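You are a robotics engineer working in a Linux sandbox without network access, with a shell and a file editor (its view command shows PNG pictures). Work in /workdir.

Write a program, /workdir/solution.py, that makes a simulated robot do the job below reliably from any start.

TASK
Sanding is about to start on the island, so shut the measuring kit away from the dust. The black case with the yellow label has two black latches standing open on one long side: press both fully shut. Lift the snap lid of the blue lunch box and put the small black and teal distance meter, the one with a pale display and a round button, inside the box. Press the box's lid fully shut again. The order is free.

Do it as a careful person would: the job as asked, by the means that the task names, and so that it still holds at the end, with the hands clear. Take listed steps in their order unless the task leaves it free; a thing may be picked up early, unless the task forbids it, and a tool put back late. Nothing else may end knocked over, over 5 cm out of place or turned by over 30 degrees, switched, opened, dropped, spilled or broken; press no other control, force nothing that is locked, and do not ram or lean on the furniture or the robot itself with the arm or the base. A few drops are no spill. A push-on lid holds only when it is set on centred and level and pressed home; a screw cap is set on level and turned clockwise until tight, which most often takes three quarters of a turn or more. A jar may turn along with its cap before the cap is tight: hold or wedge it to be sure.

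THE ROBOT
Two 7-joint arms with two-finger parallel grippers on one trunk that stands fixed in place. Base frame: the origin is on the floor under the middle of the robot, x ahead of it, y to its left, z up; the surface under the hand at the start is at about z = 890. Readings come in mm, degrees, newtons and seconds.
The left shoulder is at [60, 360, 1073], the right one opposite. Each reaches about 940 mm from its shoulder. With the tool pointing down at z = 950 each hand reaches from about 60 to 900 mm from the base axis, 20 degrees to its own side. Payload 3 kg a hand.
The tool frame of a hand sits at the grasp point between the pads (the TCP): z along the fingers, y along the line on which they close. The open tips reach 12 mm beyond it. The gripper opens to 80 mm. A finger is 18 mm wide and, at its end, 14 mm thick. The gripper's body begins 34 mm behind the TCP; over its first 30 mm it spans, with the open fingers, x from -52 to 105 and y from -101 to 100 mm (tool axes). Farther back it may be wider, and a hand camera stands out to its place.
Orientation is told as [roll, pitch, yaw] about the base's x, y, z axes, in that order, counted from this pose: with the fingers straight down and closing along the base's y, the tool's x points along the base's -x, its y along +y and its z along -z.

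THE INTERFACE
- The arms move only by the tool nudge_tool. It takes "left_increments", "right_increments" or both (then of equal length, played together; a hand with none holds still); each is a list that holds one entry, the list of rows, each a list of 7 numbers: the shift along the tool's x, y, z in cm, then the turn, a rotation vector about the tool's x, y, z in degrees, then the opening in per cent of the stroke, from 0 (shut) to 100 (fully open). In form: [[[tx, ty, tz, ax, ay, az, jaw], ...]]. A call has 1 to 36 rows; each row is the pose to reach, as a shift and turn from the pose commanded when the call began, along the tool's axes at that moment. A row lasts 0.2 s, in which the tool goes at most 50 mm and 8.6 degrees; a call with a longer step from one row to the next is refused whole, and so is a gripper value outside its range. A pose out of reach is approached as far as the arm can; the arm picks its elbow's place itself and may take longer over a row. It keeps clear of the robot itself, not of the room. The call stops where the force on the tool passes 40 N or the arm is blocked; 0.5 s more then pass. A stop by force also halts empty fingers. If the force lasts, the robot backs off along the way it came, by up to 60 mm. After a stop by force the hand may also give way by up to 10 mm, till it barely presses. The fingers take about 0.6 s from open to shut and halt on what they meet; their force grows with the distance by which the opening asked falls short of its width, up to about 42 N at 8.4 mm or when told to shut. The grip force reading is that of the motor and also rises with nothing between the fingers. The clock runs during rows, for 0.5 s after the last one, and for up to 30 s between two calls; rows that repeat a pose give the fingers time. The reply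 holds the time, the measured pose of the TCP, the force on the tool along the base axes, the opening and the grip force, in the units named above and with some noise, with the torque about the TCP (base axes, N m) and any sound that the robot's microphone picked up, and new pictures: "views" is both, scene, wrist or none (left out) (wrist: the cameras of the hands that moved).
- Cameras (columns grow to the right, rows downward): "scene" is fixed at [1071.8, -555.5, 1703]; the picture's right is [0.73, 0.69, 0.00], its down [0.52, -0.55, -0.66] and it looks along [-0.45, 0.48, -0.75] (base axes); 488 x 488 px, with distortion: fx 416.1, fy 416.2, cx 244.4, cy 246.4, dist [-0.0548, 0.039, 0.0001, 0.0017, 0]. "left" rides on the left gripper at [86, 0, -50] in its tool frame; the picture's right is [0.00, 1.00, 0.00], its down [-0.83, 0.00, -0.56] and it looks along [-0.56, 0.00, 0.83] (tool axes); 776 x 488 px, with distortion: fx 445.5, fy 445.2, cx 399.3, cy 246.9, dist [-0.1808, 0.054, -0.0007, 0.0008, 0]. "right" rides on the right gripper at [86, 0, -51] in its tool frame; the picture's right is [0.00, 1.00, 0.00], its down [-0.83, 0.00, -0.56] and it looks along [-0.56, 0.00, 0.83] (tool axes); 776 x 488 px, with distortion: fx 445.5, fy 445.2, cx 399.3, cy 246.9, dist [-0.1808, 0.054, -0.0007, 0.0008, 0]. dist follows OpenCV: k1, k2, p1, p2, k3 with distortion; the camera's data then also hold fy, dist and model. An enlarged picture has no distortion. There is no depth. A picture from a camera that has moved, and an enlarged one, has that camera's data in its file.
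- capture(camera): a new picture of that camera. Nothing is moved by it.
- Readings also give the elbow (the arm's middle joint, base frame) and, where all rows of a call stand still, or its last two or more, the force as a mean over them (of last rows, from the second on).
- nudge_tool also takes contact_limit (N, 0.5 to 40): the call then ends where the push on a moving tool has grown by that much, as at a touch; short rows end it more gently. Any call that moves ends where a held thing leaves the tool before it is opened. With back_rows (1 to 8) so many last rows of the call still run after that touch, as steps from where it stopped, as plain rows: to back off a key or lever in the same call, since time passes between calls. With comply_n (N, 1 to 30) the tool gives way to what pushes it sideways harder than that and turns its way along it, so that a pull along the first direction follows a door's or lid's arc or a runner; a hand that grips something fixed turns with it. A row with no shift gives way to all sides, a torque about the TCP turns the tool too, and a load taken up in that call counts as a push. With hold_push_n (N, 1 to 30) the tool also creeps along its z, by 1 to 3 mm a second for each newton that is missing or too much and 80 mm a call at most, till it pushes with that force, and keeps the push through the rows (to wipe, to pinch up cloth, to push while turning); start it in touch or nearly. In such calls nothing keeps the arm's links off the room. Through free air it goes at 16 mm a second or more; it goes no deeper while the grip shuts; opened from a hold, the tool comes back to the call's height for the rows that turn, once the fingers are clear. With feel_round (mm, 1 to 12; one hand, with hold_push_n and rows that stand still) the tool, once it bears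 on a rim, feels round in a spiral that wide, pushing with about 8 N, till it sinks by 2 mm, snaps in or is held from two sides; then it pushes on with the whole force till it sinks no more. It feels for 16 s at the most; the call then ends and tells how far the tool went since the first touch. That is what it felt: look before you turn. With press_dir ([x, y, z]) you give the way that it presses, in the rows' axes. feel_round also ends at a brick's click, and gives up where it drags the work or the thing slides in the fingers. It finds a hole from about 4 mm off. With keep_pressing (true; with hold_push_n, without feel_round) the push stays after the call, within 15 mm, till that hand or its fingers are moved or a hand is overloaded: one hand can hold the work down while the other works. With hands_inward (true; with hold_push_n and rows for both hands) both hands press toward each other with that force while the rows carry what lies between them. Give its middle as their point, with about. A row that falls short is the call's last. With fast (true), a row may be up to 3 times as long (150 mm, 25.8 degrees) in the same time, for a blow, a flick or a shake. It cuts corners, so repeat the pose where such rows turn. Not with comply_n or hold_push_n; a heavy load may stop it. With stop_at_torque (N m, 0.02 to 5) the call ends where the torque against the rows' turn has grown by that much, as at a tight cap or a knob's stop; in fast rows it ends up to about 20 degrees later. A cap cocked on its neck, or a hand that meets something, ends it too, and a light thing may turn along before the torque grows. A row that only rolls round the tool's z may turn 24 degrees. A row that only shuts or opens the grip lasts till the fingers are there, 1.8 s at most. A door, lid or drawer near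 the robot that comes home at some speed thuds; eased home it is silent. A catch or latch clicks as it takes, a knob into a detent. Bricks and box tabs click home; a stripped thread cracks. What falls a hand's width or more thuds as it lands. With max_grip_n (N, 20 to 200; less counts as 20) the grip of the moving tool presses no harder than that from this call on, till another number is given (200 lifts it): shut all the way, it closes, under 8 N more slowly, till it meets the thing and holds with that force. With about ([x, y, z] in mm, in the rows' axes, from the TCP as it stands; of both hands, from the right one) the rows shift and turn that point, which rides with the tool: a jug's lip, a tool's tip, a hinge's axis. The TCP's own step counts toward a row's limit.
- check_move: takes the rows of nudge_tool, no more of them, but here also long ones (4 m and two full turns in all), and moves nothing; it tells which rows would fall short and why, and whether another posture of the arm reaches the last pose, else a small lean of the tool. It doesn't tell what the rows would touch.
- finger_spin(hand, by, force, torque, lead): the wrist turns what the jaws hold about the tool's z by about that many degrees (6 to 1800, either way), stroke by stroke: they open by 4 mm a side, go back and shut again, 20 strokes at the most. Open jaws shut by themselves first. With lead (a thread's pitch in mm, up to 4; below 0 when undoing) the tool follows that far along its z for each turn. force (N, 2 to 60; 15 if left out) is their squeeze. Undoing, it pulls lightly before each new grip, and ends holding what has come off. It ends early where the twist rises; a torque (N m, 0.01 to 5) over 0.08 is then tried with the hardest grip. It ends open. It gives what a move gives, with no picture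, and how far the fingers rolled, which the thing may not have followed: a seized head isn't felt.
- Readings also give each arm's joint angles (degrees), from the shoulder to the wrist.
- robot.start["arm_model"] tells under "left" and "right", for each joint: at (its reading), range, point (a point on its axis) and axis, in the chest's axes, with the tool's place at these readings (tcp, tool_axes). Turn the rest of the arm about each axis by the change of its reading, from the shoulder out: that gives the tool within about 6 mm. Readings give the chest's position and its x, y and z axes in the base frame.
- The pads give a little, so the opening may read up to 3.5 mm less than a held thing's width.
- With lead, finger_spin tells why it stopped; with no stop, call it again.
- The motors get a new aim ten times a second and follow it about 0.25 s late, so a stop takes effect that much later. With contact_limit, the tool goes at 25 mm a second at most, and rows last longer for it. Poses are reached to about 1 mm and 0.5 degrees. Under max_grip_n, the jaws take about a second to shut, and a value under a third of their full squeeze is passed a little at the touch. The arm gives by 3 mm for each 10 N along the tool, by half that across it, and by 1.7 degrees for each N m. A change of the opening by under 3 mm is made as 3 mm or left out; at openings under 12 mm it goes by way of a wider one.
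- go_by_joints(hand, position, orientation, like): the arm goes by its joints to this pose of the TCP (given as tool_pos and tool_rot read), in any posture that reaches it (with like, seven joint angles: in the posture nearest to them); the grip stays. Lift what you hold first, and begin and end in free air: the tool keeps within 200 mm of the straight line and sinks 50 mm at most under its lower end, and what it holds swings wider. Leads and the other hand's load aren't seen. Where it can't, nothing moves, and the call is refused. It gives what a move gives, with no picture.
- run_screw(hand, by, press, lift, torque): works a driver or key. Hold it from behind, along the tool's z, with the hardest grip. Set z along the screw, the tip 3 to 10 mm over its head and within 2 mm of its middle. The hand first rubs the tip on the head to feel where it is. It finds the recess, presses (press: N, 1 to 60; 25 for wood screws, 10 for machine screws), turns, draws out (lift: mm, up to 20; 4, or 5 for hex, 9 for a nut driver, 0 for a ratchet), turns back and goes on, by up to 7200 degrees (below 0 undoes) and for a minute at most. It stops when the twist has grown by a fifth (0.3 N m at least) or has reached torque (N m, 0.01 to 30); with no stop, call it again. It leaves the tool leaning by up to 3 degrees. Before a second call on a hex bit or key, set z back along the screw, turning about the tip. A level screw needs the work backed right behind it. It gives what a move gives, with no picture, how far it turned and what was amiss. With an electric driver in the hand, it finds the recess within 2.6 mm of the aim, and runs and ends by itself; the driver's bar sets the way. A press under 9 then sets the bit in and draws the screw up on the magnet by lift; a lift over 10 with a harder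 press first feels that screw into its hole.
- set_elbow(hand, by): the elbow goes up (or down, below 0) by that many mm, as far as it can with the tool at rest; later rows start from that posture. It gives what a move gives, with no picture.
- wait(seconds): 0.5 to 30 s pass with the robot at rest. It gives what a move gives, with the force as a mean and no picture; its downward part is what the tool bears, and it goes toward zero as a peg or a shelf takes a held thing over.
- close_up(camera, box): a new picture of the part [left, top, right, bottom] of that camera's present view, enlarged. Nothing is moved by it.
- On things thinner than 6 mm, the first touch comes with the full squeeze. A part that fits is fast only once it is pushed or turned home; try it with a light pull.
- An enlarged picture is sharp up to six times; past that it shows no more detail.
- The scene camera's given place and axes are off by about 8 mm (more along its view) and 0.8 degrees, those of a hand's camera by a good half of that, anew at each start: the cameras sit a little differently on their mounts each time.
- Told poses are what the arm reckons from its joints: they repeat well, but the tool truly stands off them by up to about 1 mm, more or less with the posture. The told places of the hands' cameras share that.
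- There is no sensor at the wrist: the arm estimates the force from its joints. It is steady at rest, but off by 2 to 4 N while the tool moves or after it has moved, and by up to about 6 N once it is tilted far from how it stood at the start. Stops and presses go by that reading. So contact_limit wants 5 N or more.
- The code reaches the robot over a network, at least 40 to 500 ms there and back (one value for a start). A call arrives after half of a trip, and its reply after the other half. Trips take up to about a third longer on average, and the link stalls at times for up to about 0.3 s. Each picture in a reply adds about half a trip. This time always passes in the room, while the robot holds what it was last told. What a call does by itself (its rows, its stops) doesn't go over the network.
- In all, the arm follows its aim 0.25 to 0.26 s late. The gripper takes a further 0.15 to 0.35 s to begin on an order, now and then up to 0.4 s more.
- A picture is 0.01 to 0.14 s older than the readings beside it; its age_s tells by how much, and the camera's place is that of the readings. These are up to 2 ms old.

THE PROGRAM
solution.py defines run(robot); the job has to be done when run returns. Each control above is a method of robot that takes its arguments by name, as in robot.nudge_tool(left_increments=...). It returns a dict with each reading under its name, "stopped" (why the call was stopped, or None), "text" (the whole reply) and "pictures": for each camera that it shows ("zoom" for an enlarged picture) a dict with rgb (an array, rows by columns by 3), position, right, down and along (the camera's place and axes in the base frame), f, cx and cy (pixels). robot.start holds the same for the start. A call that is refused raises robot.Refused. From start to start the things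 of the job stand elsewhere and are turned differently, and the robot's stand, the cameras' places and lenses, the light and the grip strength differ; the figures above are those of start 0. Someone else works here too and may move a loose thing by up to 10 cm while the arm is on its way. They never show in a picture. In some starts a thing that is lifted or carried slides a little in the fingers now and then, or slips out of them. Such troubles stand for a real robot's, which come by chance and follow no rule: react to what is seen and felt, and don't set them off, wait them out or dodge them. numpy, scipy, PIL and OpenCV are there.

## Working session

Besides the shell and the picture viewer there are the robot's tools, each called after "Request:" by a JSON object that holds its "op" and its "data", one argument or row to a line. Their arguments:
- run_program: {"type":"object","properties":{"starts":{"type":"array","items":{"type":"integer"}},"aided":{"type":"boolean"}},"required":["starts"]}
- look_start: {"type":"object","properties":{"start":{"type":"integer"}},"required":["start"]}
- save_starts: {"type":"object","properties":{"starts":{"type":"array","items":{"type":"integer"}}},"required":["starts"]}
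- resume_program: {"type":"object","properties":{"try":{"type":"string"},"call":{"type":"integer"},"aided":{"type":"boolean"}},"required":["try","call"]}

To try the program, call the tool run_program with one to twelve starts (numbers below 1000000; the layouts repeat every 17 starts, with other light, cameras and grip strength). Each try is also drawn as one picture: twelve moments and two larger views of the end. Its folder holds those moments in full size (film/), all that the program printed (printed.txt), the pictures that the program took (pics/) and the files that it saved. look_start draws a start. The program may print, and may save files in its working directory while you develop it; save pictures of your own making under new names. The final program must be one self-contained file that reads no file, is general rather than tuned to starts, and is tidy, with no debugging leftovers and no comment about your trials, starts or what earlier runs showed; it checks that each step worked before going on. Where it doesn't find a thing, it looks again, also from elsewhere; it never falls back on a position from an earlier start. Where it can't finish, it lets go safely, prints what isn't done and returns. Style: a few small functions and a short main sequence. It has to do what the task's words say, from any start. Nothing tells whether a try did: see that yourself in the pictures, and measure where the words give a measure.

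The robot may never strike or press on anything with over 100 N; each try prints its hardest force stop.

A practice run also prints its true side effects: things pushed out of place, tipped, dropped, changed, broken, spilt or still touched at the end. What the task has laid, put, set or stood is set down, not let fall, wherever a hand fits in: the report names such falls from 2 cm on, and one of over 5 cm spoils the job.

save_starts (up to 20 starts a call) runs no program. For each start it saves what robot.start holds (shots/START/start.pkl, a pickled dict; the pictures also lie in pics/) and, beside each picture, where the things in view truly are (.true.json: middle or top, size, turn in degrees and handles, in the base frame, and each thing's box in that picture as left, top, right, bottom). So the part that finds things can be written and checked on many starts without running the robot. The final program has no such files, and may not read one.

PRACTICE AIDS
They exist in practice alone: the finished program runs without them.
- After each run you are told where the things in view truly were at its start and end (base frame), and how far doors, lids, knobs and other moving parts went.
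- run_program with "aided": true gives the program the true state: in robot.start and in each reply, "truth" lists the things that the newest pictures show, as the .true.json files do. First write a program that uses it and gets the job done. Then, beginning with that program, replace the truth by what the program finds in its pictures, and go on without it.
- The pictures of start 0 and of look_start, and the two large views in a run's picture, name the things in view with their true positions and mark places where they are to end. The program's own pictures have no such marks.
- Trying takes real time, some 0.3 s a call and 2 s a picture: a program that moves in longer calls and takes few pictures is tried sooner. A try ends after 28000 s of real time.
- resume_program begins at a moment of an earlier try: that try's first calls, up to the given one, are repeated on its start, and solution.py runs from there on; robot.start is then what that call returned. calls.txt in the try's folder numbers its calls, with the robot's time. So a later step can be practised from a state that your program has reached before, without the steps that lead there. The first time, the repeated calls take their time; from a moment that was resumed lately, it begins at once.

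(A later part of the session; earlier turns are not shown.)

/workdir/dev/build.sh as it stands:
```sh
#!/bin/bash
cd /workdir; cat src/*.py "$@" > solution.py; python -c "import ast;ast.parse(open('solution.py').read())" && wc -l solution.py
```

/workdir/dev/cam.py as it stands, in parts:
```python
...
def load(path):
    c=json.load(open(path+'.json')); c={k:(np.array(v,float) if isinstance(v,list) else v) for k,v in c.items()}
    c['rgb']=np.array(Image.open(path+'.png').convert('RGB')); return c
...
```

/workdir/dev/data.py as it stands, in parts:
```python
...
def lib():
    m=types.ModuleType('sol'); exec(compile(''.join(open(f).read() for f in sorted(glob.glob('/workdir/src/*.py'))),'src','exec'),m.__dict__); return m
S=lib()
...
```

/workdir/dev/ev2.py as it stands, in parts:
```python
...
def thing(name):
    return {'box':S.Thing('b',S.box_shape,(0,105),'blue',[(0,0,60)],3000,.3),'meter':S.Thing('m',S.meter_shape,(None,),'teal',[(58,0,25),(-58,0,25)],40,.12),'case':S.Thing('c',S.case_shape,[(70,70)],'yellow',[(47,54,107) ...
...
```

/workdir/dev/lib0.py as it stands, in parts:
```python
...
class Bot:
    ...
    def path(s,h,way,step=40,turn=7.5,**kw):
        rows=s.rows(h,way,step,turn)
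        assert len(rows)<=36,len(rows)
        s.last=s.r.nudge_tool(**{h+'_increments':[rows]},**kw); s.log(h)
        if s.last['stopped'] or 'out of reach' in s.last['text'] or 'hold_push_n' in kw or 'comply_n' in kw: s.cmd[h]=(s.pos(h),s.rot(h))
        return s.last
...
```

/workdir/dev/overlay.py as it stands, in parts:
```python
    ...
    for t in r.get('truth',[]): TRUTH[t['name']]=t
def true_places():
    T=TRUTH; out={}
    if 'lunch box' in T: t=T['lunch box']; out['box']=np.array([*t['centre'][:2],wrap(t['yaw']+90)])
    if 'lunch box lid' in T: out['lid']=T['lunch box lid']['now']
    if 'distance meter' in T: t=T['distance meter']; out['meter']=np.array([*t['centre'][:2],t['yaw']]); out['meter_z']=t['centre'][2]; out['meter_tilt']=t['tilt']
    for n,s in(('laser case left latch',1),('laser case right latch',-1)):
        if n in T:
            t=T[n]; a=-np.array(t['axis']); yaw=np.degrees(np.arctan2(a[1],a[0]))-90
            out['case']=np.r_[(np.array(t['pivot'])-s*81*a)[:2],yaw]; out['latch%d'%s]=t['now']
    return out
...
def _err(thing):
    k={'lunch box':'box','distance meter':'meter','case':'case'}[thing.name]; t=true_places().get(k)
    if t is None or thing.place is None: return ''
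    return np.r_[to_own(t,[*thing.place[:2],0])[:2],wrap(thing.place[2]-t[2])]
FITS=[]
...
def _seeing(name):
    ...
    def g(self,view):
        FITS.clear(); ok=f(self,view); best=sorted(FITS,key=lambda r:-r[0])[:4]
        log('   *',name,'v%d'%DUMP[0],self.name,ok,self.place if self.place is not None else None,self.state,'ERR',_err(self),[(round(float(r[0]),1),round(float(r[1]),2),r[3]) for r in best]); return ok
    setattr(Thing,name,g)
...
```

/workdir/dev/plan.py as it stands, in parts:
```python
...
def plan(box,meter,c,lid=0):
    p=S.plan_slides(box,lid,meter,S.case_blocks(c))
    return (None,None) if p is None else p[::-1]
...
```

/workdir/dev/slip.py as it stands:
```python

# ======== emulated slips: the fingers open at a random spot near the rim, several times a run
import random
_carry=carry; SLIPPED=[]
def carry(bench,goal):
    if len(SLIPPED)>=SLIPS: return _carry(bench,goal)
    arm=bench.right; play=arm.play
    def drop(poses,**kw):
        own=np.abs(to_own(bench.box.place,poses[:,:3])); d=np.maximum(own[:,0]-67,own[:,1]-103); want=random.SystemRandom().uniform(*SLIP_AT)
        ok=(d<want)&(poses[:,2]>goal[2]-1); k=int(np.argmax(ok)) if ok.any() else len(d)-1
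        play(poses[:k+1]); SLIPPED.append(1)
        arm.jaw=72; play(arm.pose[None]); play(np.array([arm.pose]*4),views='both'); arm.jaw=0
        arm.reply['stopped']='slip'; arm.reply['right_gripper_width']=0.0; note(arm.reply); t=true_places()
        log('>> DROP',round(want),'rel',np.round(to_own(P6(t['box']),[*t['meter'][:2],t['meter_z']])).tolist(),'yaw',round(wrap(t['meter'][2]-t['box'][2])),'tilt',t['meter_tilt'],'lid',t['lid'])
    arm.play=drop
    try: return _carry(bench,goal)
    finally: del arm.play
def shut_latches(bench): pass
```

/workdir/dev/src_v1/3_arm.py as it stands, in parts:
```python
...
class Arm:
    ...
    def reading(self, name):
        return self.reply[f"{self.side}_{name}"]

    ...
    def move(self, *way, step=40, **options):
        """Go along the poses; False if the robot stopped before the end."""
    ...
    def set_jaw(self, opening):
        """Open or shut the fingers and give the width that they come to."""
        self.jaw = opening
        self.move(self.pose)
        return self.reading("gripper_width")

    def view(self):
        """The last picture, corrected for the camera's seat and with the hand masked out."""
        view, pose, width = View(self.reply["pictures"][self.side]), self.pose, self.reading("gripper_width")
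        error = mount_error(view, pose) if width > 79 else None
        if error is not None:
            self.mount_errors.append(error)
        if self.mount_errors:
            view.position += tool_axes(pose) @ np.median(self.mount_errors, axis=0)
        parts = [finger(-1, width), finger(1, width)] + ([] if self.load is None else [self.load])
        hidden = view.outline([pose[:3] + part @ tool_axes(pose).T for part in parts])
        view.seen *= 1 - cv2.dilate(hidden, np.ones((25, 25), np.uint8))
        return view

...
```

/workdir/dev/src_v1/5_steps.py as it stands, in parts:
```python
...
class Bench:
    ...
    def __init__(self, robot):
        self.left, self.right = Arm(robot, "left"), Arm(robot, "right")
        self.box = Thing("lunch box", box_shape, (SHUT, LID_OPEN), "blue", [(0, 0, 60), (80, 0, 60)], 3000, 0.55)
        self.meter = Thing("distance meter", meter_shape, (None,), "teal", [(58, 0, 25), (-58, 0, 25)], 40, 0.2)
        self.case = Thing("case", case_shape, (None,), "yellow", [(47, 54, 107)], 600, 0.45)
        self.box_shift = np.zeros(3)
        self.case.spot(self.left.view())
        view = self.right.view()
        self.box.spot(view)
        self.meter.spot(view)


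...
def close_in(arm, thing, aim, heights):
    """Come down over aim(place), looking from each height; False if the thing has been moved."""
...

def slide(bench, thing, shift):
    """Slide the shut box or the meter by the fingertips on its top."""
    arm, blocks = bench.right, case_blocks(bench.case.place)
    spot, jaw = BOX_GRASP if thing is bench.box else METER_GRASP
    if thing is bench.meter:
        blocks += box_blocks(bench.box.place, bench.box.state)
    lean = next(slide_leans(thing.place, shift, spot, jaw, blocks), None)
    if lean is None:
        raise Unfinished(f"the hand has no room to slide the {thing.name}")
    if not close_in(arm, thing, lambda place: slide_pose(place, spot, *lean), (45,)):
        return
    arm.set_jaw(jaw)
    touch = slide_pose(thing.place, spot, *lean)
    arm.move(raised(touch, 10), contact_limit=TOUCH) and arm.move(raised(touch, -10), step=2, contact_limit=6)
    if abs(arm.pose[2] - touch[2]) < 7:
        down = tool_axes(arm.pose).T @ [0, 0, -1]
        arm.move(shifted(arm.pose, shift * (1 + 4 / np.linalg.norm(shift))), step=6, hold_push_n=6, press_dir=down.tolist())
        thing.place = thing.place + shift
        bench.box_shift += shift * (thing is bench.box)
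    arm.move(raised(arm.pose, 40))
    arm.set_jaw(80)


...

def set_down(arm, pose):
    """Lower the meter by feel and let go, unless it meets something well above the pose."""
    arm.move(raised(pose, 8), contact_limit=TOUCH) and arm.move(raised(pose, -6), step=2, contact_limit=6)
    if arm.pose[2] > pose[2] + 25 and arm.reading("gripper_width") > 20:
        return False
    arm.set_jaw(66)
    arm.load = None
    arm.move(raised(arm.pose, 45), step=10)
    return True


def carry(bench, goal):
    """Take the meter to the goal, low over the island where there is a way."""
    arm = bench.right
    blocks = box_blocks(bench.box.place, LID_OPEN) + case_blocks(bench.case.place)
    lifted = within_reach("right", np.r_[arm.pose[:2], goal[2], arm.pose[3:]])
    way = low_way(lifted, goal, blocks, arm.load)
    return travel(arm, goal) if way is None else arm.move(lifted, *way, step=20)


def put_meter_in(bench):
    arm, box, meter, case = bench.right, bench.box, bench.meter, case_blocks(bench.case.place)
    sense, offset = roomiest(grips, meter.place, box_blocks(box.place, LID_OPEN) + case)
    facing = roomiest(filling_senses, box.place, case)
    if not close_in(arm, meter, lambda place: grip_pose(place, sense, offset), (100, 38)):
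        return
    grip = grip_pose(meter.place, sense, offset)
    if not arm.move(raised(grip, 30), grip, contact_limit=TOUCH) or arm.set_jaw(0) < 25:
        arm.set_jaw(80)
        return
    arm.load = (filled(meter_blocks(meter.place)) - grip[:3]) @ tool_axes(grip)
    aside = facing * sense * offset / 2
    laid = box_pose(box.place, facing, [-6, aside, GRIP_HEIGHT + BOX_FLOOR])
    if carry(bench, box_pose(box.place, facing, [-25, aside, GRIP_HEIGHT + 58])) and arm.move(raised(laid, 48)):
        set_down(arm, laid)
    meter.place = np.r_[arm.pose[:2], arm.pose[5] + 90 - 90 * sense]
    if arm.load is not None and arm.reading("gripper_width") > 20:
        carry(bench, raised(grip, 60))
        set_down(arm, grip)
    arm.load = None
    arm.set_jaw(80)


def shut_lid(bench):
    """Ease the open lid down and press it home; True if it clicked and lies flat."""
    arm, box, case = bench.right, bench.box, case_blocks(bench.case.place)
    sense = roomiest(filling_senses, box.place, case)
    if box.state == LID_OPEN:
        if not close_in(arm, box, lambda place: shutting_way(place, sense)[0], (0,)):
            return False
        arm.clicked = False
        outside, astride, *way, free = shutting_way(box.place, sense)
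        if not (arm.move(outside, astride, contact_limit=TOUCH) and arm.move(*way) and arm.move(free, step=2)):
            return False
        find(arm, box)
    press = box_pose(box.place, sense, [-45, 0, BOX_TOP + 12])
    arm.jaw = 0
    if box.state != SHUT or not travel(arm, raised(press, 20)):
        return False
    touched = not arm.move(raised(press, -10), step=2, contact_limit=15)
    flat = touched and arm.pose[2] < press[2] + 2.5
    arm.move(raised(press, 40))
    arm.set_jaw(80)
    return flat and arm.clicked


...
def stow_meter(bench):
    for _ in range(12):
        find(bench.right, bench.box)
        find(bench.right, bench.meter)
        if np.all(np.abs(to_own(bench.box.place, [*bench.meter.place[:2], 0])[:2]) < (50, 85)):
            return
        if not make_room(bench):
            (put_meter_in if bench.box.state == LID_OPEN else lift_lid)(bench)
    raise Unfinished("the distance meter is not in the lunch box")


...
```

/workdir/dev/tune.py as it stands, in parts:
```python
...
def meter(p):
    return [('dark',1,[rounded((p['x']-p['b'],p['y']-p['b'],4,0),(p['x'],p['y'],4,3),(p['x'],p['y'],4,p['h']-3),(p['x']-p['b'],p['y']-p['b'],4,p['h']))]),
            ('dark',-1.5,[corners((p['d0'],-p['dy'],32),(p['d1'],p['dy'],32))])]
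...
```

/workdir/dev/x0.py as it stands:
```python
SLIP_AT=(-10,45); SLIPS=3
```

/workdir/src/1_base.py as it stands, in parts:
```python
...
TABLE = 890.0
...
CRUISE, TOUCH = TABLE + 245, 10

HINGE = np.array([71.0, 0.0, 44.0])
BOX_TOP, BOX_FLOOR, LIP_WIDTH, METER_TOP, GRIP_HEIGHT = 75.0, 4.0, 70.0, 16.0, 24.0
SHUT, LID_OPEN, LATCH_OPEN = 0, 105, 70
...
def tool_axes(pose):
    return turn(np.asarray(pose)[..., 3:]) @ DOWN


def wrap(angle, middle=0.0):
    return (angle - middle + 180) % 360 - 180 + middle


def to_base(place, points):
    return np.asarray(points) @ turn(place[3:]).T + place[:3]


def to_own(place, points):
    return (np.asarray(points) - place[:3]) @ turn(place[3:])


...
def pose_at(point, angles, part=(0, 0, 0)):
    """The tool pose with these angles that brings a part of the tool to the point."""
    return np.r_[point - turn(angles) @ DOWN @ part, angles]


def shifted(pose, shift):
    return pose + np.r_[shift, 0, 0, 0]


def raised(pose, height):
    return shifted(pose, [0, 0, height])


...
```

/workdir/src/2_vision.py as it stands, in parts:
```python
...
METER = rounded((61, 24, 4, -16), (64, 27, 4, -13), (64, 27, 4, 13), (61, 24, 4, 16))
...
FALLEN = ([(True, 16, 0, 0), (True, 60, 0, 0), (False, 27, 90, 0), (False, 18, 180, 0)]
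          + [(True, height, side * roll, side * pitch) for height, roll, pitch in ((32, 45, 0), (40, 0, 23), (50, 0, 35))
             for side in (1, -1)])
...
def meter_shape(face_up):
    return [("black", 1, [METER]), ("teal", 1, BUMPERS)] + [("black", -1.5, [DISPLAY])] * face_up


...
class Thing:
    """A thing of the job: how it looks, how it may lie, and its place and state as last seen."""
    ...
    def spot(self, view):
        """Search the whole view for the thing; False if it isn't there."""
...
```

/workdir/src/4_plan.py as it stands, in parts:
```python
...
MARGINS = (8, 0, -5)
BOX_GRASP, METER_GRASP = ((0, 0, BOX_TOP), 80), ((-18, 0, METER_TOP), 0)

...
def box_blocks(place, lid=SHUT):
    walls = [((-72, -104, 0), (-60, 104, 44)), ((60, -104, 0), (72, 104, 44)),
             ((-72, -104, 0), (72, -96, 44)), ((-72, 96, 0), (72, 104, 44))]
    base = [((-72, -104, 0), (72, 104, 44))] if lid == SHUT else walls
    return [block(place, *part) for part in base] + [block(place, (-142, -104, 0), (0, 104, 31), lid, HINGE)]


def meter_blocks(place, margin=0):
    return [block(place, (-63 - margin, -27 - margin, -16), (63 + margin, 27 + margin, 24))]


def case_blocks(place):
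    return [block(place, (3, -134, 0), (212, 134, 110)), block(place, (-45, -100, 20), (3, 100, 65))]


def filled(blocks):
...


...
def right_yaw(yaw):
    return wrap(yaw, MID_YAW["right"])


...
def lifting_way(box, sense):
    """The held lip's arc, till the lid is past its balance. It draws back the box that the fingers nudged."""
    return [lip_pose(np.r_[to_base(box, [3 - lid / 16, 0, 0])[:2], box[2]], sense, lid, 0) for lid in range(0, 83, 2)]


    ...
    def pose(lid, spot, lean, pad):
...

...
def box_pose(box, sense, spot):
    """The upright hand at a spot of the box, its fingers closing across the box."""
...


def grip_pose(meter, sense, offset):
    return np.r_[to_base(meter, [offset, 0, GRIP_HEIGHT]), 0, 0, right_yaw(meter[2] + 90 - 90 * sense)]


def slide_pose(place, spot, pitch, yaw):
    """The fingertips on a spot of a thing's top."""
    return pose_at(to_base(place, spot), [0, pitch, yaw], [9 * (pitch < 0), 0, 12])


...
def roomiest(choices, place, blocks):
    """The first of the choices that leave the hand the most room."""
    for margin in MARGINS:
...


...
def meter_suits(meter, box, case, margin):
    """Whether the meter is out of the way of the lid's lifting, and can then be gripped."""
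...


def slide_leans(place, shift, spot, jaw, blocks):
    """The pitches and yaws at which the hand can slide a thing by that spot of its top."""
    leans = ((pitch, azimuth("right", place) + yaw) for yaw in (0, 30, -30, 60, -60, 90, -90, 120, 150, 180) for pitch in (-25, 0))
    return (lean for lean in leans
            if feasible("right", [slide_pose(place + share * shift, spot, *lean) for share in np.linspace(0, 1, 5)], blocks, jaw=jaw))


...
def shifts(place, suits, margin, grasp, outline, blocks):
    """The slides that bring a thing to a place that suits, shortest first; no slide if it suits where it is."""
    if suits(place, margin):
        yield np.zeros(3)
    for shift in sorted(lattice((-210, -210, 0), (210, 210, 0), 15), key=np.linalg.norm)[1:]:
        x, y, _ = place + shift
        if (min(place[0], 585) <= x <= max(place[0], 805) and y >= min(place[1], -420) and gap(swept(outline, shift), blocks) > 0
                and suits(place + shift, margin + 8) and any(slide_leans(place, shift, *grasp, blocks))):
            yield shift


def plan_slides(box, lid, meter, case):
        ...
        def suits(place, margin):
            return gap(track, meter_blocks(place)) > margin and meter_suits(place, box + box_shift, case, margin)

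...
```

```bash
cd /workdir && cat > /tmp/ed1.py <<'EOF'
import re
def sub(path, pairs):
    s=open(path).read()
    for a,b in pairs:
        assert s.count(a)>=1,(path,a)
        s=s.replace(a,b)
    open(path,'w').write(s)
sub('src/4_plan.py',[
('BOX_GRASP, METER_GRASP = ((0, 0, BOX_TOP), 80), ((-18, 0, METER_TOP), 0)','BOX_GRASP, METER_GRASP = ((0, BOX_TOP), 80), ((-18, METER_TOP), 0)'),
('np.r_[to_base(box, [3 - lid / 16, 0, 0])[:2], box[2]]','np.r_[to_base(box, [3 - lid / 16, 0, 0]), box[3:]]'),
('box[2]','box[5]'),
('case[2]','case[5]'),
('''    return np.r_[to_base(meter, [offset, 0, GRIP_HEIGHT]), 0, 0, right_yaw(meter[2] + 90 - 90 * sense)]''',
 '''    """The fingers at the meter's sides, so far along it from its middle, and leaning as it does."""
    angles = [0, sense * meter[4], right_yaw(meter[5] + 90 - 90 * sense)]
    return pose_at(to_base(meter, [offset, 0, 0]), angles, [0, 0, GRIP_HEIGHT - METER_TOP])'''),
('''    """The fingertips on a spot of a thing's top."""
    return pose_at(to_base(place, spot), [0, pitch, yaw], [9 * (pitch < 0), 0, 12])''',
 '''    """The fingertips on a spot of a thing's top, given by its own x and its height."""
    return pose_at(to_base(place, [spot[0], 0, 0]) + [0, 0, spot[1]], [0, pitch, yaw], [9 * (pitch < 0), 0, 12])'''),
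('slide_pose(place + share * shift, spot, *lean)','slide_pose(shifted(place, share * shift), spot, *lean)'),
('x, y, _ = place + shift','x, y, _ = place[:3] + shift'),
('suits(place + shift, margin + 8)','suits(shifted(place, shift), margin + 8)'),
('meter_suits(place, box + box_shift, case, margin)','meter_suits(place, shifted(box, box_shift), case, margin)'),
])
sub('src/3_arm.py',[
('''    def view(self):''','''    def holds(self):
        return self.load is not None and self.reading("gripper_width") > 20

    def view(self):'''),
])
EOF
python /tmp/ed1.py && grep -n "\[2\]" src/4_plan.py src/5_steps.py src/2_vision.py; cat dev/data.py dev/plan.py dev/plan2.py dev/sv.py dev/res.py dev/show.sh dev/ev3.py
```

```text
src/4_plan.py:60:    return within_reach(side, in_steps([pose, raised(pose, max(0, CRUISE - pose[2]))], 30))
src/4_plan.py:215:        return np.r_[x, y, goal[2], end[3:]]
src/5_steps.py:31:        yaw = wrap(2 * place[2] + 180, 2 * toward + 40) / 2
src/5_steps.py:35:        yaw, behind = wrap(place[2], MID_YAW[arm.side]), [-100, 40 * (0, 1, -1)[attempt % 3], 0]
src/5_steps.py:86:    if abs(arm.pose[2] - touch[2]) < 7:
src/5_steps.py:129:    if arm.pose[2] > pose[2] + 25 and arm.reading("gripper_width") > 20:
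src/5_steps.py:141:    lifted = within_reach("right", np.r_[arm.pose[:2], goal[2], arm.pose[3:]])
src/5_steps.py:186:    flat = touched and arm.pose[2] < press[2] + 2.5
src/2_vision.py:74:        return self.position + ray * (TABLE + height - self.position[2]) / min(ray[2], -1e-3)
src/2_vision.py:193:                  for point in view.patches(self.colour, self.marks[0][2], self.least_area)]
import glob,pickle,types,numpy as np,cv2,sys
def lib():
    m=types.ModuleType('sol'); exec(compile(''.join(open(f).read() for f in sorted(glob.glob('/workdir/src/*.py'))),'src','exec'),m.__dict__); return m
S=lib()
def dumps(pat='runs/01[01]_*',tags=None):
    out=[]
    for d in sorted(glob.glob('/workdir/'+pat)):
        for f in sorted(glob.glob(d+'/v*.pkl')):
            x=pickle.load(open(f,'rb')); x['name']=d.split('/')[-1]+'/'+f[-7:-4]; x['run']=d; x['fix']=S.PAD_CORNER*[1,0,1]-x.get('pad',np.array([9,0,-5.5]))*[1,0,1]
            if tags is None or x['tag'] in tags: out.append(x)
    return out
def pic(x):
    p=dict(x['picture']); p['rgb']=cv2.imdecode(p['rgb'],1)[...,::-1]; return p
def view(x,errors=None):
    r=types.SimpleNamespace(start={'pictures':{x['side']:pic(x)},x['side']+'_tool_pos':x['pose'][:3],x['side']+'_tool_rot':x['pose'][3:],x['side']+'_gripper_width':x['width']})
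    a=S.Arm(r,x['side']); a.load=x['load']; a.mount_errors=[e+x['fix'] for e in (x['errors'] if errors is None else errors)]
    return a.view()
def plain(x):
    p=pic(x); h,w=p['rgb'].shape[:2]
    lens=np.array([[p['f'],0,p['cx']],[0,p.get('fy',p['f']),p['cy']],[0,0,1]]); pl=np.array([[p['f'],0,.6*w],[0,p['f'],.6*h],[0,0,1]])
    g=cv2.initUndistortRectifyMap(lens,np.array(p['dist']),None,pl,(int(1.2*w),int(1.2*h)),cv2.CV_32FC1)
    return cv2.remap(np.ascontiguousarray(p['rgb']),*g,cv2.INTER_LINEAR)
def draw(x,v,items,gamma=.7,img=None):
    img=(255*(plain(x)/255.)**gamma).astype(np.uint8) if img is None else img
    for shape,place,col in items:
        for _,_,parts in shape:
            m=v.outline([S.to_base(place,p) for p in parts])
            cv2.drawContours(img,cv2.findContours(m,cv2.RETR_LIST,cv2.CHAIN_APPROX_NONE)[0],-1,col,1)
    cv2.drawContours(img,cv2.findContours(np.uint8(v.seen>.5),cv2.RETR_LIST,cv2.CHAIN_APPROX_NONE)[0],-1,(255,255,255),1)
    cv2.putText(img,x['name']+' '+x['tag'],(5,20),0,.6,(255,0,0),2)
    return img
def sheet(ims,cols,w=930,out='/workdir/dev/m.png'):
    ims=[cv2.resize(i,(w,int(i.shape[0]*w/i.shape[1])),interpolation=cv2.INTER_AREA) for i in ims]
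    while len(ims)%cols: ims.append(ims[0]*0)
    cv2.imwrite(out,np.vstack([np.hstack(ims[k:k+cols]) for k in range(0,len(ims),cols)])[...,::-1])
from data import *
from summ import truth
import time
def layout(i):
    T=truth(f'/workdir/shots/{i}'); b=T['lunch box']; m=T['distance meter']; l=T['laser case right latch']['pivot']
    return np.array([*b['centre'][:2],S.wrap(b['yaw']+90)]),np.array([*m['centre'][:2],m['yaw']]),np.array([l[0],l[1]+81,0.])
def plan(box,meter,c,lid=0):
    p=S.plan_slides(box,lid,meter,S.case_blocks(c))
    return (None,None) if p is None else p[::-1]
if __name__=='__main__':
  for i in range(17):
    box,meter,c=layout(i); t=time.time(); bs,ms=plan(box,meter,c); case=S.case_blocks(c)
    b,m=box+bs,meter+ms; bl=S.box_blocks(b,105)+case
    g=S.grips(m,bl); f=S.filling_senses(b,case); gp=S.grip_pose(m,*g[0]); load=(S.filled(S.meter_blocks(m))-gp[:3])@S.tool_axes(gp)
    w=S.low_way(S.within_reach('right',S.raised(gp,58)),S.box_pose(b,f[0],[-25,0,82]),bl,load)
    ly=[[y for y in(0,-20,20,-35,35) if S.feasible('left',[S.latch_pose(c,p,y),S.latch_pose(c,p,y,0,0)],S.box_blocks(box),jaw=0)][:1] for p in S.LATCH_PIVOTS]
    print(i,'box',bs[:2],'meter',ms[:2],'lift',S.lifting_senses(b,case+S.meter_blocks(m)),'fill',f,'grip',g[0],len(g),'low',None if w is None else len(w),'latch',ly,round(time.time()-t,1))
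from plan import *
from multiprocessing import Pool
def one(k):
    rng=np.random.default_rng(k); box,meter,c=layout(k%17); which=rng.integers(3)
    while True:
        a=rng.uniform(0,7); d=np.r_[rng.uniform(40,100)*np.array([np.cos(a),np.sin(a)]),rng.uniform(-15,15)]
        P=[box.copy(),meter.copy(),c.copy()]; P[which]+=d
        B=[S.box_blocks(P[0]),S.meter_blocks(P[1]),S.case_blocks(P[2])]
        if all(S.gap(S.filled(B[which]),B[j])>8 for j in range(3) if j!=which) and P[1][0]>535: break
    t=time.time(); bs,ms=plan(*P); out=[k%17,('box','meter','case')[which],d.round().tolist(),None if bs is None else bs[:2].tolist(),None if ms is None else ms[:2].tolist()]
    ok=bs is not None and ms is not None; case=S.case_blocks(P[2])
    for place,shift,spot,jaw,blocks in((P[0],bs,[0,0,75],80,case),(P[1],ms,[-18,0,32],0,case+S.box_blocks(P[0]))):
        if shift is not None and shift.any():
            tw=S.azimuth('right',place)
            L=[(p,y) for y in(0,30,-30,60,-60,90,-90,120,150,180) for p in(-25,0) if S.feasible('right',[S.slide_pose(place+s*shift,spot,p,tw+y) for s in(0,.5,1)],blocks,jaw=jaw)]
            out.append(L[:1]); ok&=bool(L)
    ly=[[y for y in(0,-20,20,-35,35) if S.feasible('left',[S.latch_pose(P[2],p,y),S.latch_pose(P[2],p,y,0,0)],S.box_blocks(P[0]),jaw=0)][:1] for p in S.LATCH_PIVOTS]
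    return ok and all(ly),out+[ly,round(time.time()-t,1)]
R=Pool(2).map(one,range(340))
print('fail',sum(not r[0] for r in R),'box slid',sum(bool(r[1][3] and any(r[1][3])) for r in R),'meter slid',sum(bool(r[1][4] and any(r[1][4])) for r in R),'tmax',max(r[1][-1] for r in R))
for ok,o in R:
    if not ok: print(o)
from data import *
# sv.py cols width run/num ...
cols,w=int(sys.argv[1]),int(sys.argv[2]); ims=[]
for a in sys.argv[3:]:
    run,nums=a.split('/'); D={x['name'][-3:]:x for x in dumps('runs/'+run)}
    for n in nums.split(','):
        x=D['%03d'%int(n)]; v=view(x); t=x['truth']; items=[]
        if 'box' in t: items.append((S.box_shape(t.get('lid',0)),t['box'],(255,0,0)))
        if 'meter' in t: items.append((S.meter_shape(None)[:2],t['meter'],(255,255,0)))
        if 'case' in t: items.append((S.case_shape(0)+[(0,0,[S.swung(S.LATCH_TIP,-70,p)]) for p in S.LATCH_PIVOTS],t['case'],(0,255,0)))
        ims.append(draw(x,v,items))
sheet(ims,cols,w)
import sys,glob,re,pickle,numpy as np
# one line per run: steps taken, odd events
for d in sorted(sum([glob.glob('/workdir/runs/'+p) for p in sys.argv[1:]],[]),key=lambda d:(d.split('/')[-1][:3],int(d.split('start')[-1]))):
    L=open(d+'/log.txt').read().split('\n'); seq=[]
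    for l in L:
        if l.startswith('>>'): seq.append({'slide':'SL','lift_lid':'L','put_meter_in':'P','shut_lid':'S','press_latch':'T','return_box':'r'}.get(l.split()[1],l.split()[1]))
        elif '* ' in l and ' False' in l: seq.append('!'+re.search(r'\* (\w+) (v\d+)',l).group(0)[2:].replace(' ',':'))
        elif 'left the' in l or 'slipped' in l: seq.append('SLIP')
        elif 'thud' in l: seq.append('THUD')
        elif l.startswith('t ') and 'stopped' in l and 'changed by as much' not in l: seq.append('STOP@'+l.split()[1])
        elif l.startswith('t ') and "'contact_limit': 10" in l and 'stopped' in l: seq.append('touch@'+l.split()[1])
        elif l.startswith('t ') and 'reach' in l: seq.append('reach@'+l.split()[1])
    print(d.split('/')[-1],' '.join(seq))
#!/bin/bash
# short log: steps, fits, stops, sounds
for d in "$@"; do echo "=== $d"; grep -E '^>>|^<<|\* |stopped|heard|reach' $d/log.txt | sed -E 's/stopped in row [0-9]+ \([a-z]+ hand\): the force on the tool changed by as much as was asked.*lies on[^[]*/TOUCH /; s/ err \[[^]]*\]//; s/ J7 [-0-9.]+//; s/distance meter/meter/; s/lunch box/box/' | cut -c1-${W:-190}; done
from data import *
from multiprocessing import Pool
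import time
cv2.setNumThreads(1)
class Dummy:
    def __getattr__(s,k): return s
    def __call__(s,*a,**k): return s
def things():
    A,sp=S.Arm,S.Thing.spot; S.Arm=lambda *a:Dummy(); S.Thing.spot=lambda *a:0
    b=S.Bench(None); S.Arm,S.Thing.spot=A,sp; return dict(box=b.box,meter=b.meter,case=b.case)
def one(x):
    v=view(x); out=[]
    for name in (('box','meter') if x['side']=='right' else ('case',)):
        if name not in x['truth']: continue
        T=things()[name]; t=x['truth'][name]; F=[]; f=T.fit
        T.fit=lambda *a:(F.append(f(*a)),F[-1])[1]; t0=time.time(); T.least_quality=0; T.spot(v)
        good=lambda r:S.apart(r[2],t)<15 and abs(S.wrap(2*(r[2][2]-t[2])))<16 and (name!='box' or r[3]==round(x['truth']['lid']))
        u=v.project(S.to_base(t,[100 if name=='case' else 0,0,40])).astype(int); vis=bool(0<=u[0]<931 and 0<=u[1]<585 and v.seen[u[1],u[0]]>0)
        best=max(F,key=lambda r:r[0]) if F else None
        out.append((name,x['name'],x['tag'],vis,max([r[1] for r in F if good(r)],default=-1),max([r[1] for r in F if S.apart(r[2],t)>150],default=-1),best is not None and good(best),best is not None and abs(S.wrap(best[2][2]-t[2]))>90,time.time()-t0,best and best[1]))
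    if x['side']=='left' and x['tag'] in('case_top','/find'):
        for s,p in zip((1,-1),S.LATCH_PIVOTS): out.append(('latch',x['name'],x['truth']['latch%d'%s],[S.latch_share(v,x['truth']['case']+d,p) for d in([0,0,0],[3,2,0],[-3,-2,0])]))
    return out
if __name__=='__main__':
    D=[x for x in dumps(sys.argv[1]) if x['tag'] in('start','','survey','box_along','meter_az','case_top','park') or x['tag'].endswith('/find')]
    R=sum(Pool(2).map(one,D),[]); pickle.dump(R,open('ev3.pkl','wb'))
    for name in('box','meter','case'):
        Q=[r for r in R if r[0]==name]; V=[r for r in Q if r[3]]
        print(name,len(Q),'visible',len(V),'time',np.mean([r[8] for r in Q]).round(1))
        print('  lowest true q',[(r[1][2:],r[2],round(r[4],2)) for r in sorted(V,key=lambda r:r[4])[:6]])
        print('  highest false q',[(r[1][2:],r[2],round(r[5],2)) for r in sorted(Q,key=lambda r:-r[5])[:4]])
        print('  best not good',[(r[1][2:],r[2],r[9] and round(r[9],2)) for r in V if not r[6]][:10]); print('  flips',[(r[1][2:],r[2]) for r in V if r[6] and r[7] and r[2] not in('start','survey','park','meter_az')])
    L=[r for r in R if r[0]=='latch']
    for o in(1,0):
        q=np.array([r[3] for r in L if (r[2]>30)==o]); print('latch open' if o else 'latch shut',len(q),q.min(0).round(2),q.max(0).round(2))
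```

```bash
cd /workdir && cat > /tmp/sub.py <<'EOF'
def sub(path, pairs):
    s=open(path).read()
    for a,b in pairs:
        assert s.count(a)>=1,(path,a)
        s=s.replace(a,b)
    open(path,'w').write(s)
def between(path,a,b,new):
    s=open(path).read(); i=s.index(a); j=s.index(b,i+1) if b else len(s)
    open(path,'w').write(s[:i]+new+s[j:])
EOF
cat > /tmp/ed2.py <<'EOF'
import sys; sys.path.insert(0,'/tmp')
from sub import *
F='src/5_steps.py'
between(F,'        self.box = Thing(','        self.box_shift','''        self.box = Thing("lunch box", box_shape, [(SHUT, 0, 0, 0), (LID_OPEN, 0, 0, 0)],
                         "blue", [(0, 0, 60), (80, 0, 60)], 3000, 0.55)
        self.meter = Thing("distance meter", meter_shape, FALLEN[:1], "teal", [(58, 0, 25), (-58, 0, 25)], 40, 0.2)
        self.case = Thing("case", case_shape, [(None, 0, 0, 0)], "yellow", [(47, 54, 107)], 600, 0.45)
''')
sub(F,[('2 * place[2] + 180','2 * place[5] + 180'),('wrap(place[2], MID','wrap(place[5], MID'),
('''def slide(bench, thing, shift):''','''def feel_down(arm, pose):
    """Lower the hand by feel till it touches something; how far above the pose that is."""
    if arm.move(raised(pose, 8), contact_limit=TOUCH):
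        arm.move(raised(pose, -10), step=2, contact_limit=6)
    return arm.pose[2] - pose[2]


def slide(bench, thing, shift):'''),
('''    touch = slide_pose(thing.place, spot, *lean)
    arm.move(raised(touch, 10), contact_limit=TOUCH) and arm.move(raised(touch, -10), step=2, contact_limit=6)
    if abs(arm.pose[2] - touch[2]) < 7:
''','''    if -7 < feel_down(arm, slide_pose(thing.place, spot, *lean)) < 20:
'''),
('thing.place = thing.place + shift','thing.place = shifted(thing.place, shift)'),
('np.r_[arm.pose[:2], goal[2], arm.pose[3:]]','np.r_[arm.pose[:2], goal[2], 0, 0, arm.pose[5]]'),
])
between(F,'def set_down(','def carry(','''def let_go(arm):
    arm.set_jaw(66)
    arm.load = None
    arm.move(raised(arm.pose, 45), step=10)


''')
between(F,'def put_meter_in(','def shut_lid(','''def take_meter(bench, sense, offset):
    """Grip the meter by its sides; False if the fingers didn't get it."""
    arm, meter = bench.right, bench.meter
    if not close_in(arm, meter, lambda place: grip_pose(place, sense, offset), (100, 38)):
        return False
    grip = grip_pose(meter.place, sense, offset)
    if not arm.move(raised(grip, 30), grip, contact_limit=TOUCH) or arm.set_jaw(0) < 25:
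        arm.set_jaw(80)
        return False
    arm.load = (filled(meter_blocks(meter.place)) - grip[:3]) @ tool_axes(grip)
    return True


def put_meter_in(bench):
    """Lay the meter on the box's floor; if something is in the way, lay it back."""
    arm, box, meter, case = bench.right, bench.box, bench.meter, case_blocks(bench.case.place)
    sense, offset = roomiest(grips, meter.place, box_blocks(box.place, LID_OPEN) + case)
    facing = roomiest(filling_senses, box.place, case)
    if not take_meter(bench, sense, offset):
        return
    grip, hang, aside = arm.pose, arm.load[:, 2].max(), facing * sense * offset / 2
    laid = box_pose(box.place, facing, [-6, aside, hang + BOX_FLOOR])
    inside = (carry(bench, box_pose(box.place, facing, [-25, aside, hang + 58]))
              and arm.move(raised(laid, 48)) and feel_down(arm, laid) < 25)
    if arm.holds() and not inside and carry(bench, raised(grip, 58)):
        feel_down(arm, grip)
    meter.stances = FALLEN[:1] if inside and arm.holds() and meter.stances == FALLEN[:1] else FALLEN
    meter.place = np.r_[arm.pose[:2], TABLE + METER_TOP, 0, 0, arm.pose[5] + 90 - 90 * sense]
    let_go(arm)
    arm.set_jaw(80)


''')
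sub(F,[('''        if np.all(np.abs(to_own(bench.box.place, [*bench.meter.place[:2], 0])[:2]) < (50, 85)):
''','''        if np.all(np.abs(to_own(bench.box.place, to_base(bench.meter.place, METER))) < BOX_ROOM):
''')])
sub('src/1_base.py',[('HINGE = np.array([71.0, 0.0, 44.0])','HINGE, BOX_ROOM = np.array([71.0, 0.0, 44.0]), (74, 110, 68)')])

# dev tools
sub('dev/overlay.py',[('def true_places():','''def P6(t,z=0): return np.array([t[0],t[1],TABLE+z,0,0,t[2]])
def true_places():'''),
('np.r_[to_own(t,[*thing.place[:2],0])[:2],wrap(thing.place[2]-t[2])]','np.r_[to_own(P6(t),thing.place[:3])[:2],wrap(thing.place[5]-t[2])]'),
('round(float(r[1]),2),r[3]) for r in best]','round(float(r[1]),2),r[3] if self.shape is not meter_shape else "/".join(str(int(a)) for a in (r[2][2]-TABLE,*r[2][3:5]))) for r in best]'),
])
sub('dev/data.py',[('S=lib()\n','S=lib()\ndef P6(t,z=0): return np.array([t[0],t[1],890.+z,0,0,t[2]])\n')])
sub('dev/sv.py',[("t['box'],(255","P6(t['box']),(255"),("t['meter'],(255","P6(t['meter'],t.get('meter_z',906)-890),(255"),("t['case'],(0","P6(t['case']),(0"),('meter_shape(None)','meter_shape(True)')])
sub('dev/plan.py',[("    return np.array([*b['centre'][:2],S.wrap(b['yaw']+90)]),np.array([*m['centre'][:2],m['yaw']]),np.array([l[0],l[1]+81,0.])",
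"    return P6([*b['centre'][:2],S.wrap(b['yaw']+90)]),P6([*m['centre'][:2],m['yaw']],16),P6([l[0],l[1]+81,0.])"),('b,m=box+bs,meter+ms','b,m=S.shifted(box,bs),S.shifted(meter,ms)')])
EOF
python /tmp/ed2.py && cd dev && python plan.py
```

```text
0 box [0. 0.] meter [0. 0.] lift [1, -1] fill [1, -1] grip (1, 0) 5 low 12 latch [[0], [0]] 0.1
1 box [0. 0.] meter [0. 0.] lift [-1] fill [1, -1] grip (1, 0) 10 low 16 latch [[0], [0]] 0.1
2 box [0. 0.] meter [0. 0.] lift [1, -1] fill [1, -1] grip (1, 0) 5 low 15 latch [[0], [0]] 0.1
3 box [0. 0.] meter [0. 0.] lift [1, -1] fill [1, -1] grip (-1, 0) 10 low 14 latch [[0], [0]] 0.1
4 box [0. 0.] meter [-120.   30.] lift [1, -1] fill [1, -1] grip (1, 0) 6 low 14 latch [[0], [0]] 3.1
5 box [0. 0.] meter [-15. -15.] lift [1, -1] fill [1] grip (1, 0) 10 low 10 latch [[0], [0]] 0.3
6 box [0. 0.] meter [0. 0.] lift [1] fill [-1, 1] grip (1, -15) 4 low 19 latch [[0], [0]] 0.3
7 box [0. 0.] meter [0. 0.] lift [1] fill [-1, 1] grip (1, 0) 5 low 13 latch [[0], [0]] 0.1
8 box [0. 0.] meter [0. 0.] lift [1, -1] fill [-1, 1] grip (-1, 0) 7 low None latch [[0], [0]] 0.9
9 box [0. 0.] meter [0. 0.] lift [1, -1] fill [1, -1] grip (1, 0) 10 low 24 latch [[0], [0]] 0.3
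10 box [0. 0.] meter [0. 0.] lift [1] fill [1, -1] grip (-1, 0) 8 low 15 latch [[0], [0]] 0.2
11 box [0. 0.] meter [-30. -15.] lift [1, -1] fill [1] grip (-1, 0) 10 low 10 latch [[0], [0]] 0.5
12 box [0. 0.] meter [0. 0.] lift [1, -1] fill [1] grip (-1, 0) 5 low 14 latch [[0], [0]] 0.1
13 box [0. 0.] meter [0. 0.] lift [1, -1] fill [1] grip (-1, 0) 8 low 15 latch [[0], [0]] 0.1
14 box [0. 0.] meter [0. 0.] lift [1, -1] fill [-1, 1] grip (1, 0) 5 low 34 latch [[0], [0]] 0.8
15 box [0. 0.] meter [ 90. -60.] lift [1, -1] fill [-1] grip (1, 0) 5 low 15 latch [[0], [0]] 1.1
16 box [0. 0.] meter [0. 0.] lift [1, -1] fill [1] grip (-1, 0) 10 low 14 latch [[0], [0]] 0.1
```

```bash
cd /workdir && cat > /tmp/ed3.py <<'EOF'
import sys; sys.path.insert(0,'/tmp')
from sub import *
sub('src/5_steps.py',[('''    meter.stances = FALLEN[:1] if inside and arm.holds() and meter.stances == FALLEN[:1] else FALLEN
''','''    if not (inside and arm.holds()):
        meter.stances = FALLEN
''')])
EOF
python /tmp/ed3.py && dev/build.sh dev/overlay.py dev/x0.py dev/slip.py && python -m pyflakes solution.py 2>&1 | head
```

```text
988 solution.py
python3.13: No module named pyflakes
```

Request:
{"op": "run_program", "data": {
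  "starts": [0,1,7,12,14],
  "aided": true
}}

```text
start 0: the program ran to its end; ended at 158 s after 58 calls; force stops 0; side effects: none; picture: runs/025_start0/film.png
truly, at the start (base frame, mm): laser case left latch middle [723.0, 221.0, 942.0], turned to 70.0 degrees (shut 0.0, open 70.0); laser case right latch middle [723.0, 59.0, 942.0], turned to 70.0 degrees (shut 0.0, open 70.0); lunch box lid middle [770.0, -325.0, 957.0], turned to -0.0 degrees (shut 0.0, open 105.0); distance meter middle [685.0, -104.0, 906.0], turned 66.0 degrees; lunch box middle [773.0, -325.0, 911.0], turned -88.0 degrees; laser case lid middle [850.0, 140.0, 986.0], turned to -0.0 degrees (shut 0.0, open 105.0); laser case middle [836.0, 140.0, 922.0], turned -90.0 degrees
truly, at the end (base frame, mm): laser case left latch middle [723.0, 221.0, 942.0], turned to 70.0 degrees (shut 0.0, open 70.0); laser case right latch middle [723.0, 59.0, 942.0], turned to 70.0 degrees (shut 0.0, open 70.0); lunch box lid middle [780.0, -325.0, 980.0], turned to 19.3 degrees (shut 0.0, open 105.0); distance meter middle [721.0, -233.0, 949.0], turned 81.0 degrees; lunch box middle [771.0, -325.0, 911.0], turned -88.0 degrees; distance meter measure button middle [726.0, -204.0, 969.0], slid to -0.0 (shut 0.0, open 4.0)
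truly, parts that move: laser case left latch turns from 0 (shut) to 70 (open) degrees: 70 at the start, 70 to 70 on the way, 70 at the end; laser case right latch turns from 0 (shut) to 70 (open) degrees: 70 at the start, 70 to 70 on the way, 70 at the end; lunch box lid turns from 0 (shut) to 105 (open) degrees: -0 at the start, -0 to 105 on the way, 19.3 at the end; laser case lid turns from 0 (shut) to 105 (open) degrees: -0 at the start, -0 to -0 on the way, -0 at the end; distance meter measure button slides from 0 (shut) to 4 (open) mm: -0 at the start, -0 to -0 on the way, -0 at the end; third gable blank hole mark slides from 0 (shut) to 9 (open) mm: 0 at the start, 0 to 0 on the way, 0 at the end; first island cupboard left door turns from 0 (shut) to 88 (open) degrees: 0 at the start, 0 to 0 on the way, 0 at the end
Not done (pack box): the hand has no room to work on the lunch box and the distance meter

start 1: the program ran to its end; ended at 177 s after 78 calls; force stops 0; side effects: distance meter was let fall 5 cm into its place; picture: runs/025_start1/film.png
truly, at the start (base frame, mm): laser case left latch middle [673.0, 221.0, 942.0], turned to 70.0 degrees (shut 0.0, open 70.0); laser case right latch middle [673.0, 59.0, 942.0], turned to 70.0 degrees (shut 0.0, open 70.0); lunch box lid middle [699.0, -318.0, 957.0], turned to -0.0 degrees (shut 0.0, open 105.0); distance meter middle [623.0, -119.0, 906.0], turned 110.0 degrees; lunch box middle [699.0, -320.0, 911.0], turned 170.0 degrees; distance meter measure button middle [613.0, -91.0, 926.0], slid to -0.0 (shut 0.0, open 4.0); laser case lid middle [800.0, 140.0, 986.0], turned to -0.0 degrees (shut 0.0, open 105.0); laser case middle [786.0, 140.0, 922.0], turned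 -90.0 degrees
truly, at the end (base frame, mm): laser case left latch middle [673.0, 221.0, 942.0], turned to 70.0 degrees (shut 0.0, open 70.0); laser case right latch middle [673.0, 59.0, 942.0], turned to 70.0 degrees (shut 0.0, open 70.0); lunch box lid middle [700.0, -318.0, 957.0], turned to -0.0 degrees (shut 0.0, open 105.0); distance meter middle [681.0, -349.0, 915.0], turned -11.0 degrees; lunch box middle [699.0, -321.0, 911.0], turned 169.0 degrees; distance meter measure button middle [712.0, -355.0, 899.0], slid to 1.3 (shut 0.0, open 4.0)
truly, parts that move: laser case left latch turns from 0 (shut) to 70 (open) degrees: 70 at the start, 70 to 70 on the way, 70 at the end; laser case right latch turns from 0 (shut) to 70 (open) degrees: 70 at the start, 70 to 70 on the way, 70 at the end; lunch box lid turns from 0 (shut) to 105 (open) degrees: -0 at the start, -0 to 105 on the way, -0 at the end; distance meter measure button slides from 0 (shut) to 4 (open) mm: -0 at the start, -0 to 1.3 on the way, 1.3 at the end; laser case lid turns from 0 (shut) to 105 (open) degrees: -0 at the start, -0 to -0 on the way, -0 at the end; third gable blank hole mark slides from 0 (shut) to 9 (open) mm: 0 at the start, 0 to 0 on the way, 0 at the end; first island cupboard left door turns from 0 (shut) to 88 (open) degrees: 0 at the start, 0 to 0 on the way, 0 at the end

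start 7: the program ran to its end; ended at 363 s after 156 calls; force stops 0; side effects: none; picture: runs/025_start7/film.png
truly, at the start (base frame, mm): laser case left latch middle [673.0, 221.0, 942.0], turned to 70.0 degrees (shut 0.0, open 70.0); laser case right latch middle [673.0, 59.0, 942.0], turned to 70.0 degrees (shut 0.0, open 70.0); lunch box lid middle [763.0, -289.0, 957.0], turned to -0.0 degrees (shut 0.0, open 105.0); distance meter middle [562.0, -178.0, 906.0], turned 60.0 degrees; lunch box middle [765.0, -287.0, 911.0], turned -37.0 degrees; distance meter measure button middle [577.0, -152.0, 926.0], slid to -0.0 (shut 0.0, open 4.0); laser case lid middle [800.0, 140.0, 986.0], turned to -0.0 degrees (shut 0.0, open 105.0)
truly, at the end (base frame, mm): laser case left latch middle [673.0, 221.0, 942.0], turned to 70.0 degrees (shut 0.0, open 70.0); laser case right latch middle [673.0, 59.0, 942.0], turned to 70.0 degrees (shut 0.0, open 70.0); lunch box lid middle [834.0, -199.0, 1000.0], turned to 105.0 degrees (shut 0.0, open 105.0); distance meter middle [762.0, -292.0, 910.0], turned -39.0 degrees; lunch box middle [767.0, -288.0, 911.0], turned -37.0 degrees; distance meter measure button middle [786.0, -310.0, 930.0], slid to -0.0 (shut 0.0, open 4.0)
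truly, parts that move: laser case left latch turns from 0 (shut) to 70 (open) degrees: 70 at the start, 70 to 70 on the way, 70 at the end; laser case right latch turns from 0 (shut) to 70 (open) degrees: 70 at the start, 70 to 70 on the way, 70 at the end; lunch box lid turns from 0 (shut) to 105 (open) degrees: -0 at the start, -0 to 105 on the way, 105 at the end; distance meter measure button slides from 0 (shut) to 4 (open) mm: -0 at the start, -0 to -0 on the way, -0 at the end; laser case lid turns from 0 (shut) to 105 (open) degrees: -0 at the start, -0 to -0 on the way, -0 at the end; third gable blank hole mark slides from 0 (shut) to 9 (open) mm: 0 at the start, 0 to 0 on the way, 0 at the end; yellow tape measure hook slides from 0 (shut) to 75 (open) mm: -0 at the start, -0 to -0 on the way, -0 at the end; first island cupboard left door turns from 0 (shut) to 88 (open) degrees: 0 at the start, 0 to 0 on the way, 0 at the end
Not done (pack box): the distance meter is not in the lunch box

start 12: the program ran to its end; ended at 175 s after 72 calls; force stops 0; side effects: distance meter was let fall 3 cm into its place; picture: runs/025_start12/film.png
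truly, at the start (base frame, mm): laser case left latch middle [673.0, 221.0, 942.0], turned to 70.0 degrees (shut 0.0, open 70.0); laser case right latch middle [673.0, 59.0, 942.0], turned to 70.0 degrees (shut 0.0, open 70.0); lunch box lid middle [754.0, -284.0, 957.0], turned to -0.0 degrees (shut 0.0, open 105.0); distance meter middle [560.0, -74.0, 906.0], turned -96.0 degrees; lunch box middle [756.0, -286.0, 911.0], turned -142.0 degrees; laser case lid middle [800.0, 140.0, 986.0], turned to -0.0 degrees (shut 0.0, open 105.0); laser case middle [786.0, 140.0, 922.0], turned -90.0 degrees; distance meter measure button middle [557.0, -104.0, 926.0], slid to -0.0 (shut 0.0, open 4.0)
truly, at the end (base frame, mm): laser case left latch middle [673.0, 221.0, 942.0], turned to 70.0 degrees (shut 0.0, open 70.0); laser case right latch middle [673.0, 59.0, 942.0], turned to 70.0 degrees (shut 0.0, open 70.0); lunch box lid middle [755.0, -284.0, 957.0], turned to -0.0 degrees (shut 0.0, open 105.0); lunch box middle [756.0, -286.0, 911.0], turned -143.0 degrees
truly, parts that move: laser case left latch turns from 0 (shut) to 70 (open) degrees: 70 at the start, 70 to 70 on the way, 70 at the end; laser case right latch turns from 0 (shut) to 70 (open) degrees: 70 at the start, 70 to 70 on the way, 70 at the end; lunch box lid turns from 0 (shut) to 105 (open) degrees: -0 at the start, -0 to 105 on the way, -0 at the end; laser case lid turns from 0 (shut) to 105 (open) degrees: -0 at the start, -0 to -0 on the way, -0 at the end; distance meter measure button slides from 0 (shut) to 4 (open) mm: -0 at the start, -0 to -0 on the way, -0 at the end; third gable blank hole mark slides from 0 (shut) to 9 (open) mm: 0 at the start, 0 to 0 on the way, 0 at the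 end; yellow tape measure hook slides from 0 (shut) to 75 (open) mm: -0 at the start, -0 to -0 on the way, -0 at the end; first island cupboard left door turns from 0 (shut) to 88 (open) degrees: 0 at the start, 0 to 0 on the way, 0 at the end
Not done (pack box): the hand has no room to work on the lunch box and the distance meter

start 14: the program ran to its end; ended at 259 s after 112 calls; force stops 0; side effects: none; picture: runs/025_start14/film.png
truly, at the start (base frame, mm): laser case left latch middle [673.0, 221.0, 942.0], turned to 70.0 degrees (shut 0.0, open 70.0); laser case right latch middle [673.0, 59.0, 942.0], turned to 70.0 degrees (shut 0.0, open 70.0); lunch box lid middle [788.0, -394.0, 957.0], turned to -0.0 degrees (shut 0.0, open 105.0); distance meter middle [758.0, -112.0, 906.0], turned 52.0 degrees; lunch box middle [788.0, -391.0, 911.0], turned -5.0 degrees; laser case lid middle [800.0, 140.0, 986.0], turned to -0.0 degrees (shut 0.0, open 105.0); laser case middle [786.0, 140.0, 922.0], turned -90.0 degrees; distance meter measure button middle [776.0, -88.0, 926.0], slid to -0.0 (shut 0.0, open 4.0)
truly, at the end (base frame, mm): laser case left latch middle [673.0, 221.0, 942.0], turned to 70.0 degrees (shut 0.0, open 70.0); laser case right latch middle [673.0, 59.0, 942.0], turned to 70.0 degrees (shut 0.0, open 70.0); lunch box lid middle [787.0, -395.0, 957.0], turned to -0.0 degrees (shut 0.0, open 105.0); distance meter middle [785.0, -397.0, 910.0], turned -5.0 degrees; lunch box middle [787.0, -392.0, 911.0], turned -5.0 degrees; distance meter measure button middle [815.0, -400.0, 930.0], slid to -0.0 (shut 0.0, open 4.0)
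truly, parts that move: laser case left latch turns from 0 (shut) to 70 (open) degrees: 70 at the start, 70 to 70 on the way, 70 at the end; laser case right latch turns from 0 (shut) to 70 (open) degrees: 70 at the start, 70 to 70 on the way, 70 at the end; lunch box lid turns from 0 (shut) to 105 (open) degrees: -0 at the start, -0 to 105 on the way, -0 at the end; laser case lid turns from 0 (shut) to 105 (open) degrees: -0 at the start, -0 to -0 on the way, -0 at the end; distance meter measure button slides from 0 (shut) to 4 (open) mm: -0 at the start, -0 to -0 on the way, -0 at the end; third gable blank hole mark slides from 0 (shut) to 9 (open) mm: 0 at the start, 0 to 0 on the way, 0 at the end; yellow tape measure hook slides from 0 (shut) to 75 (open) mm: -0 at the start, -0 to -0 on the way, -0 at the end
```

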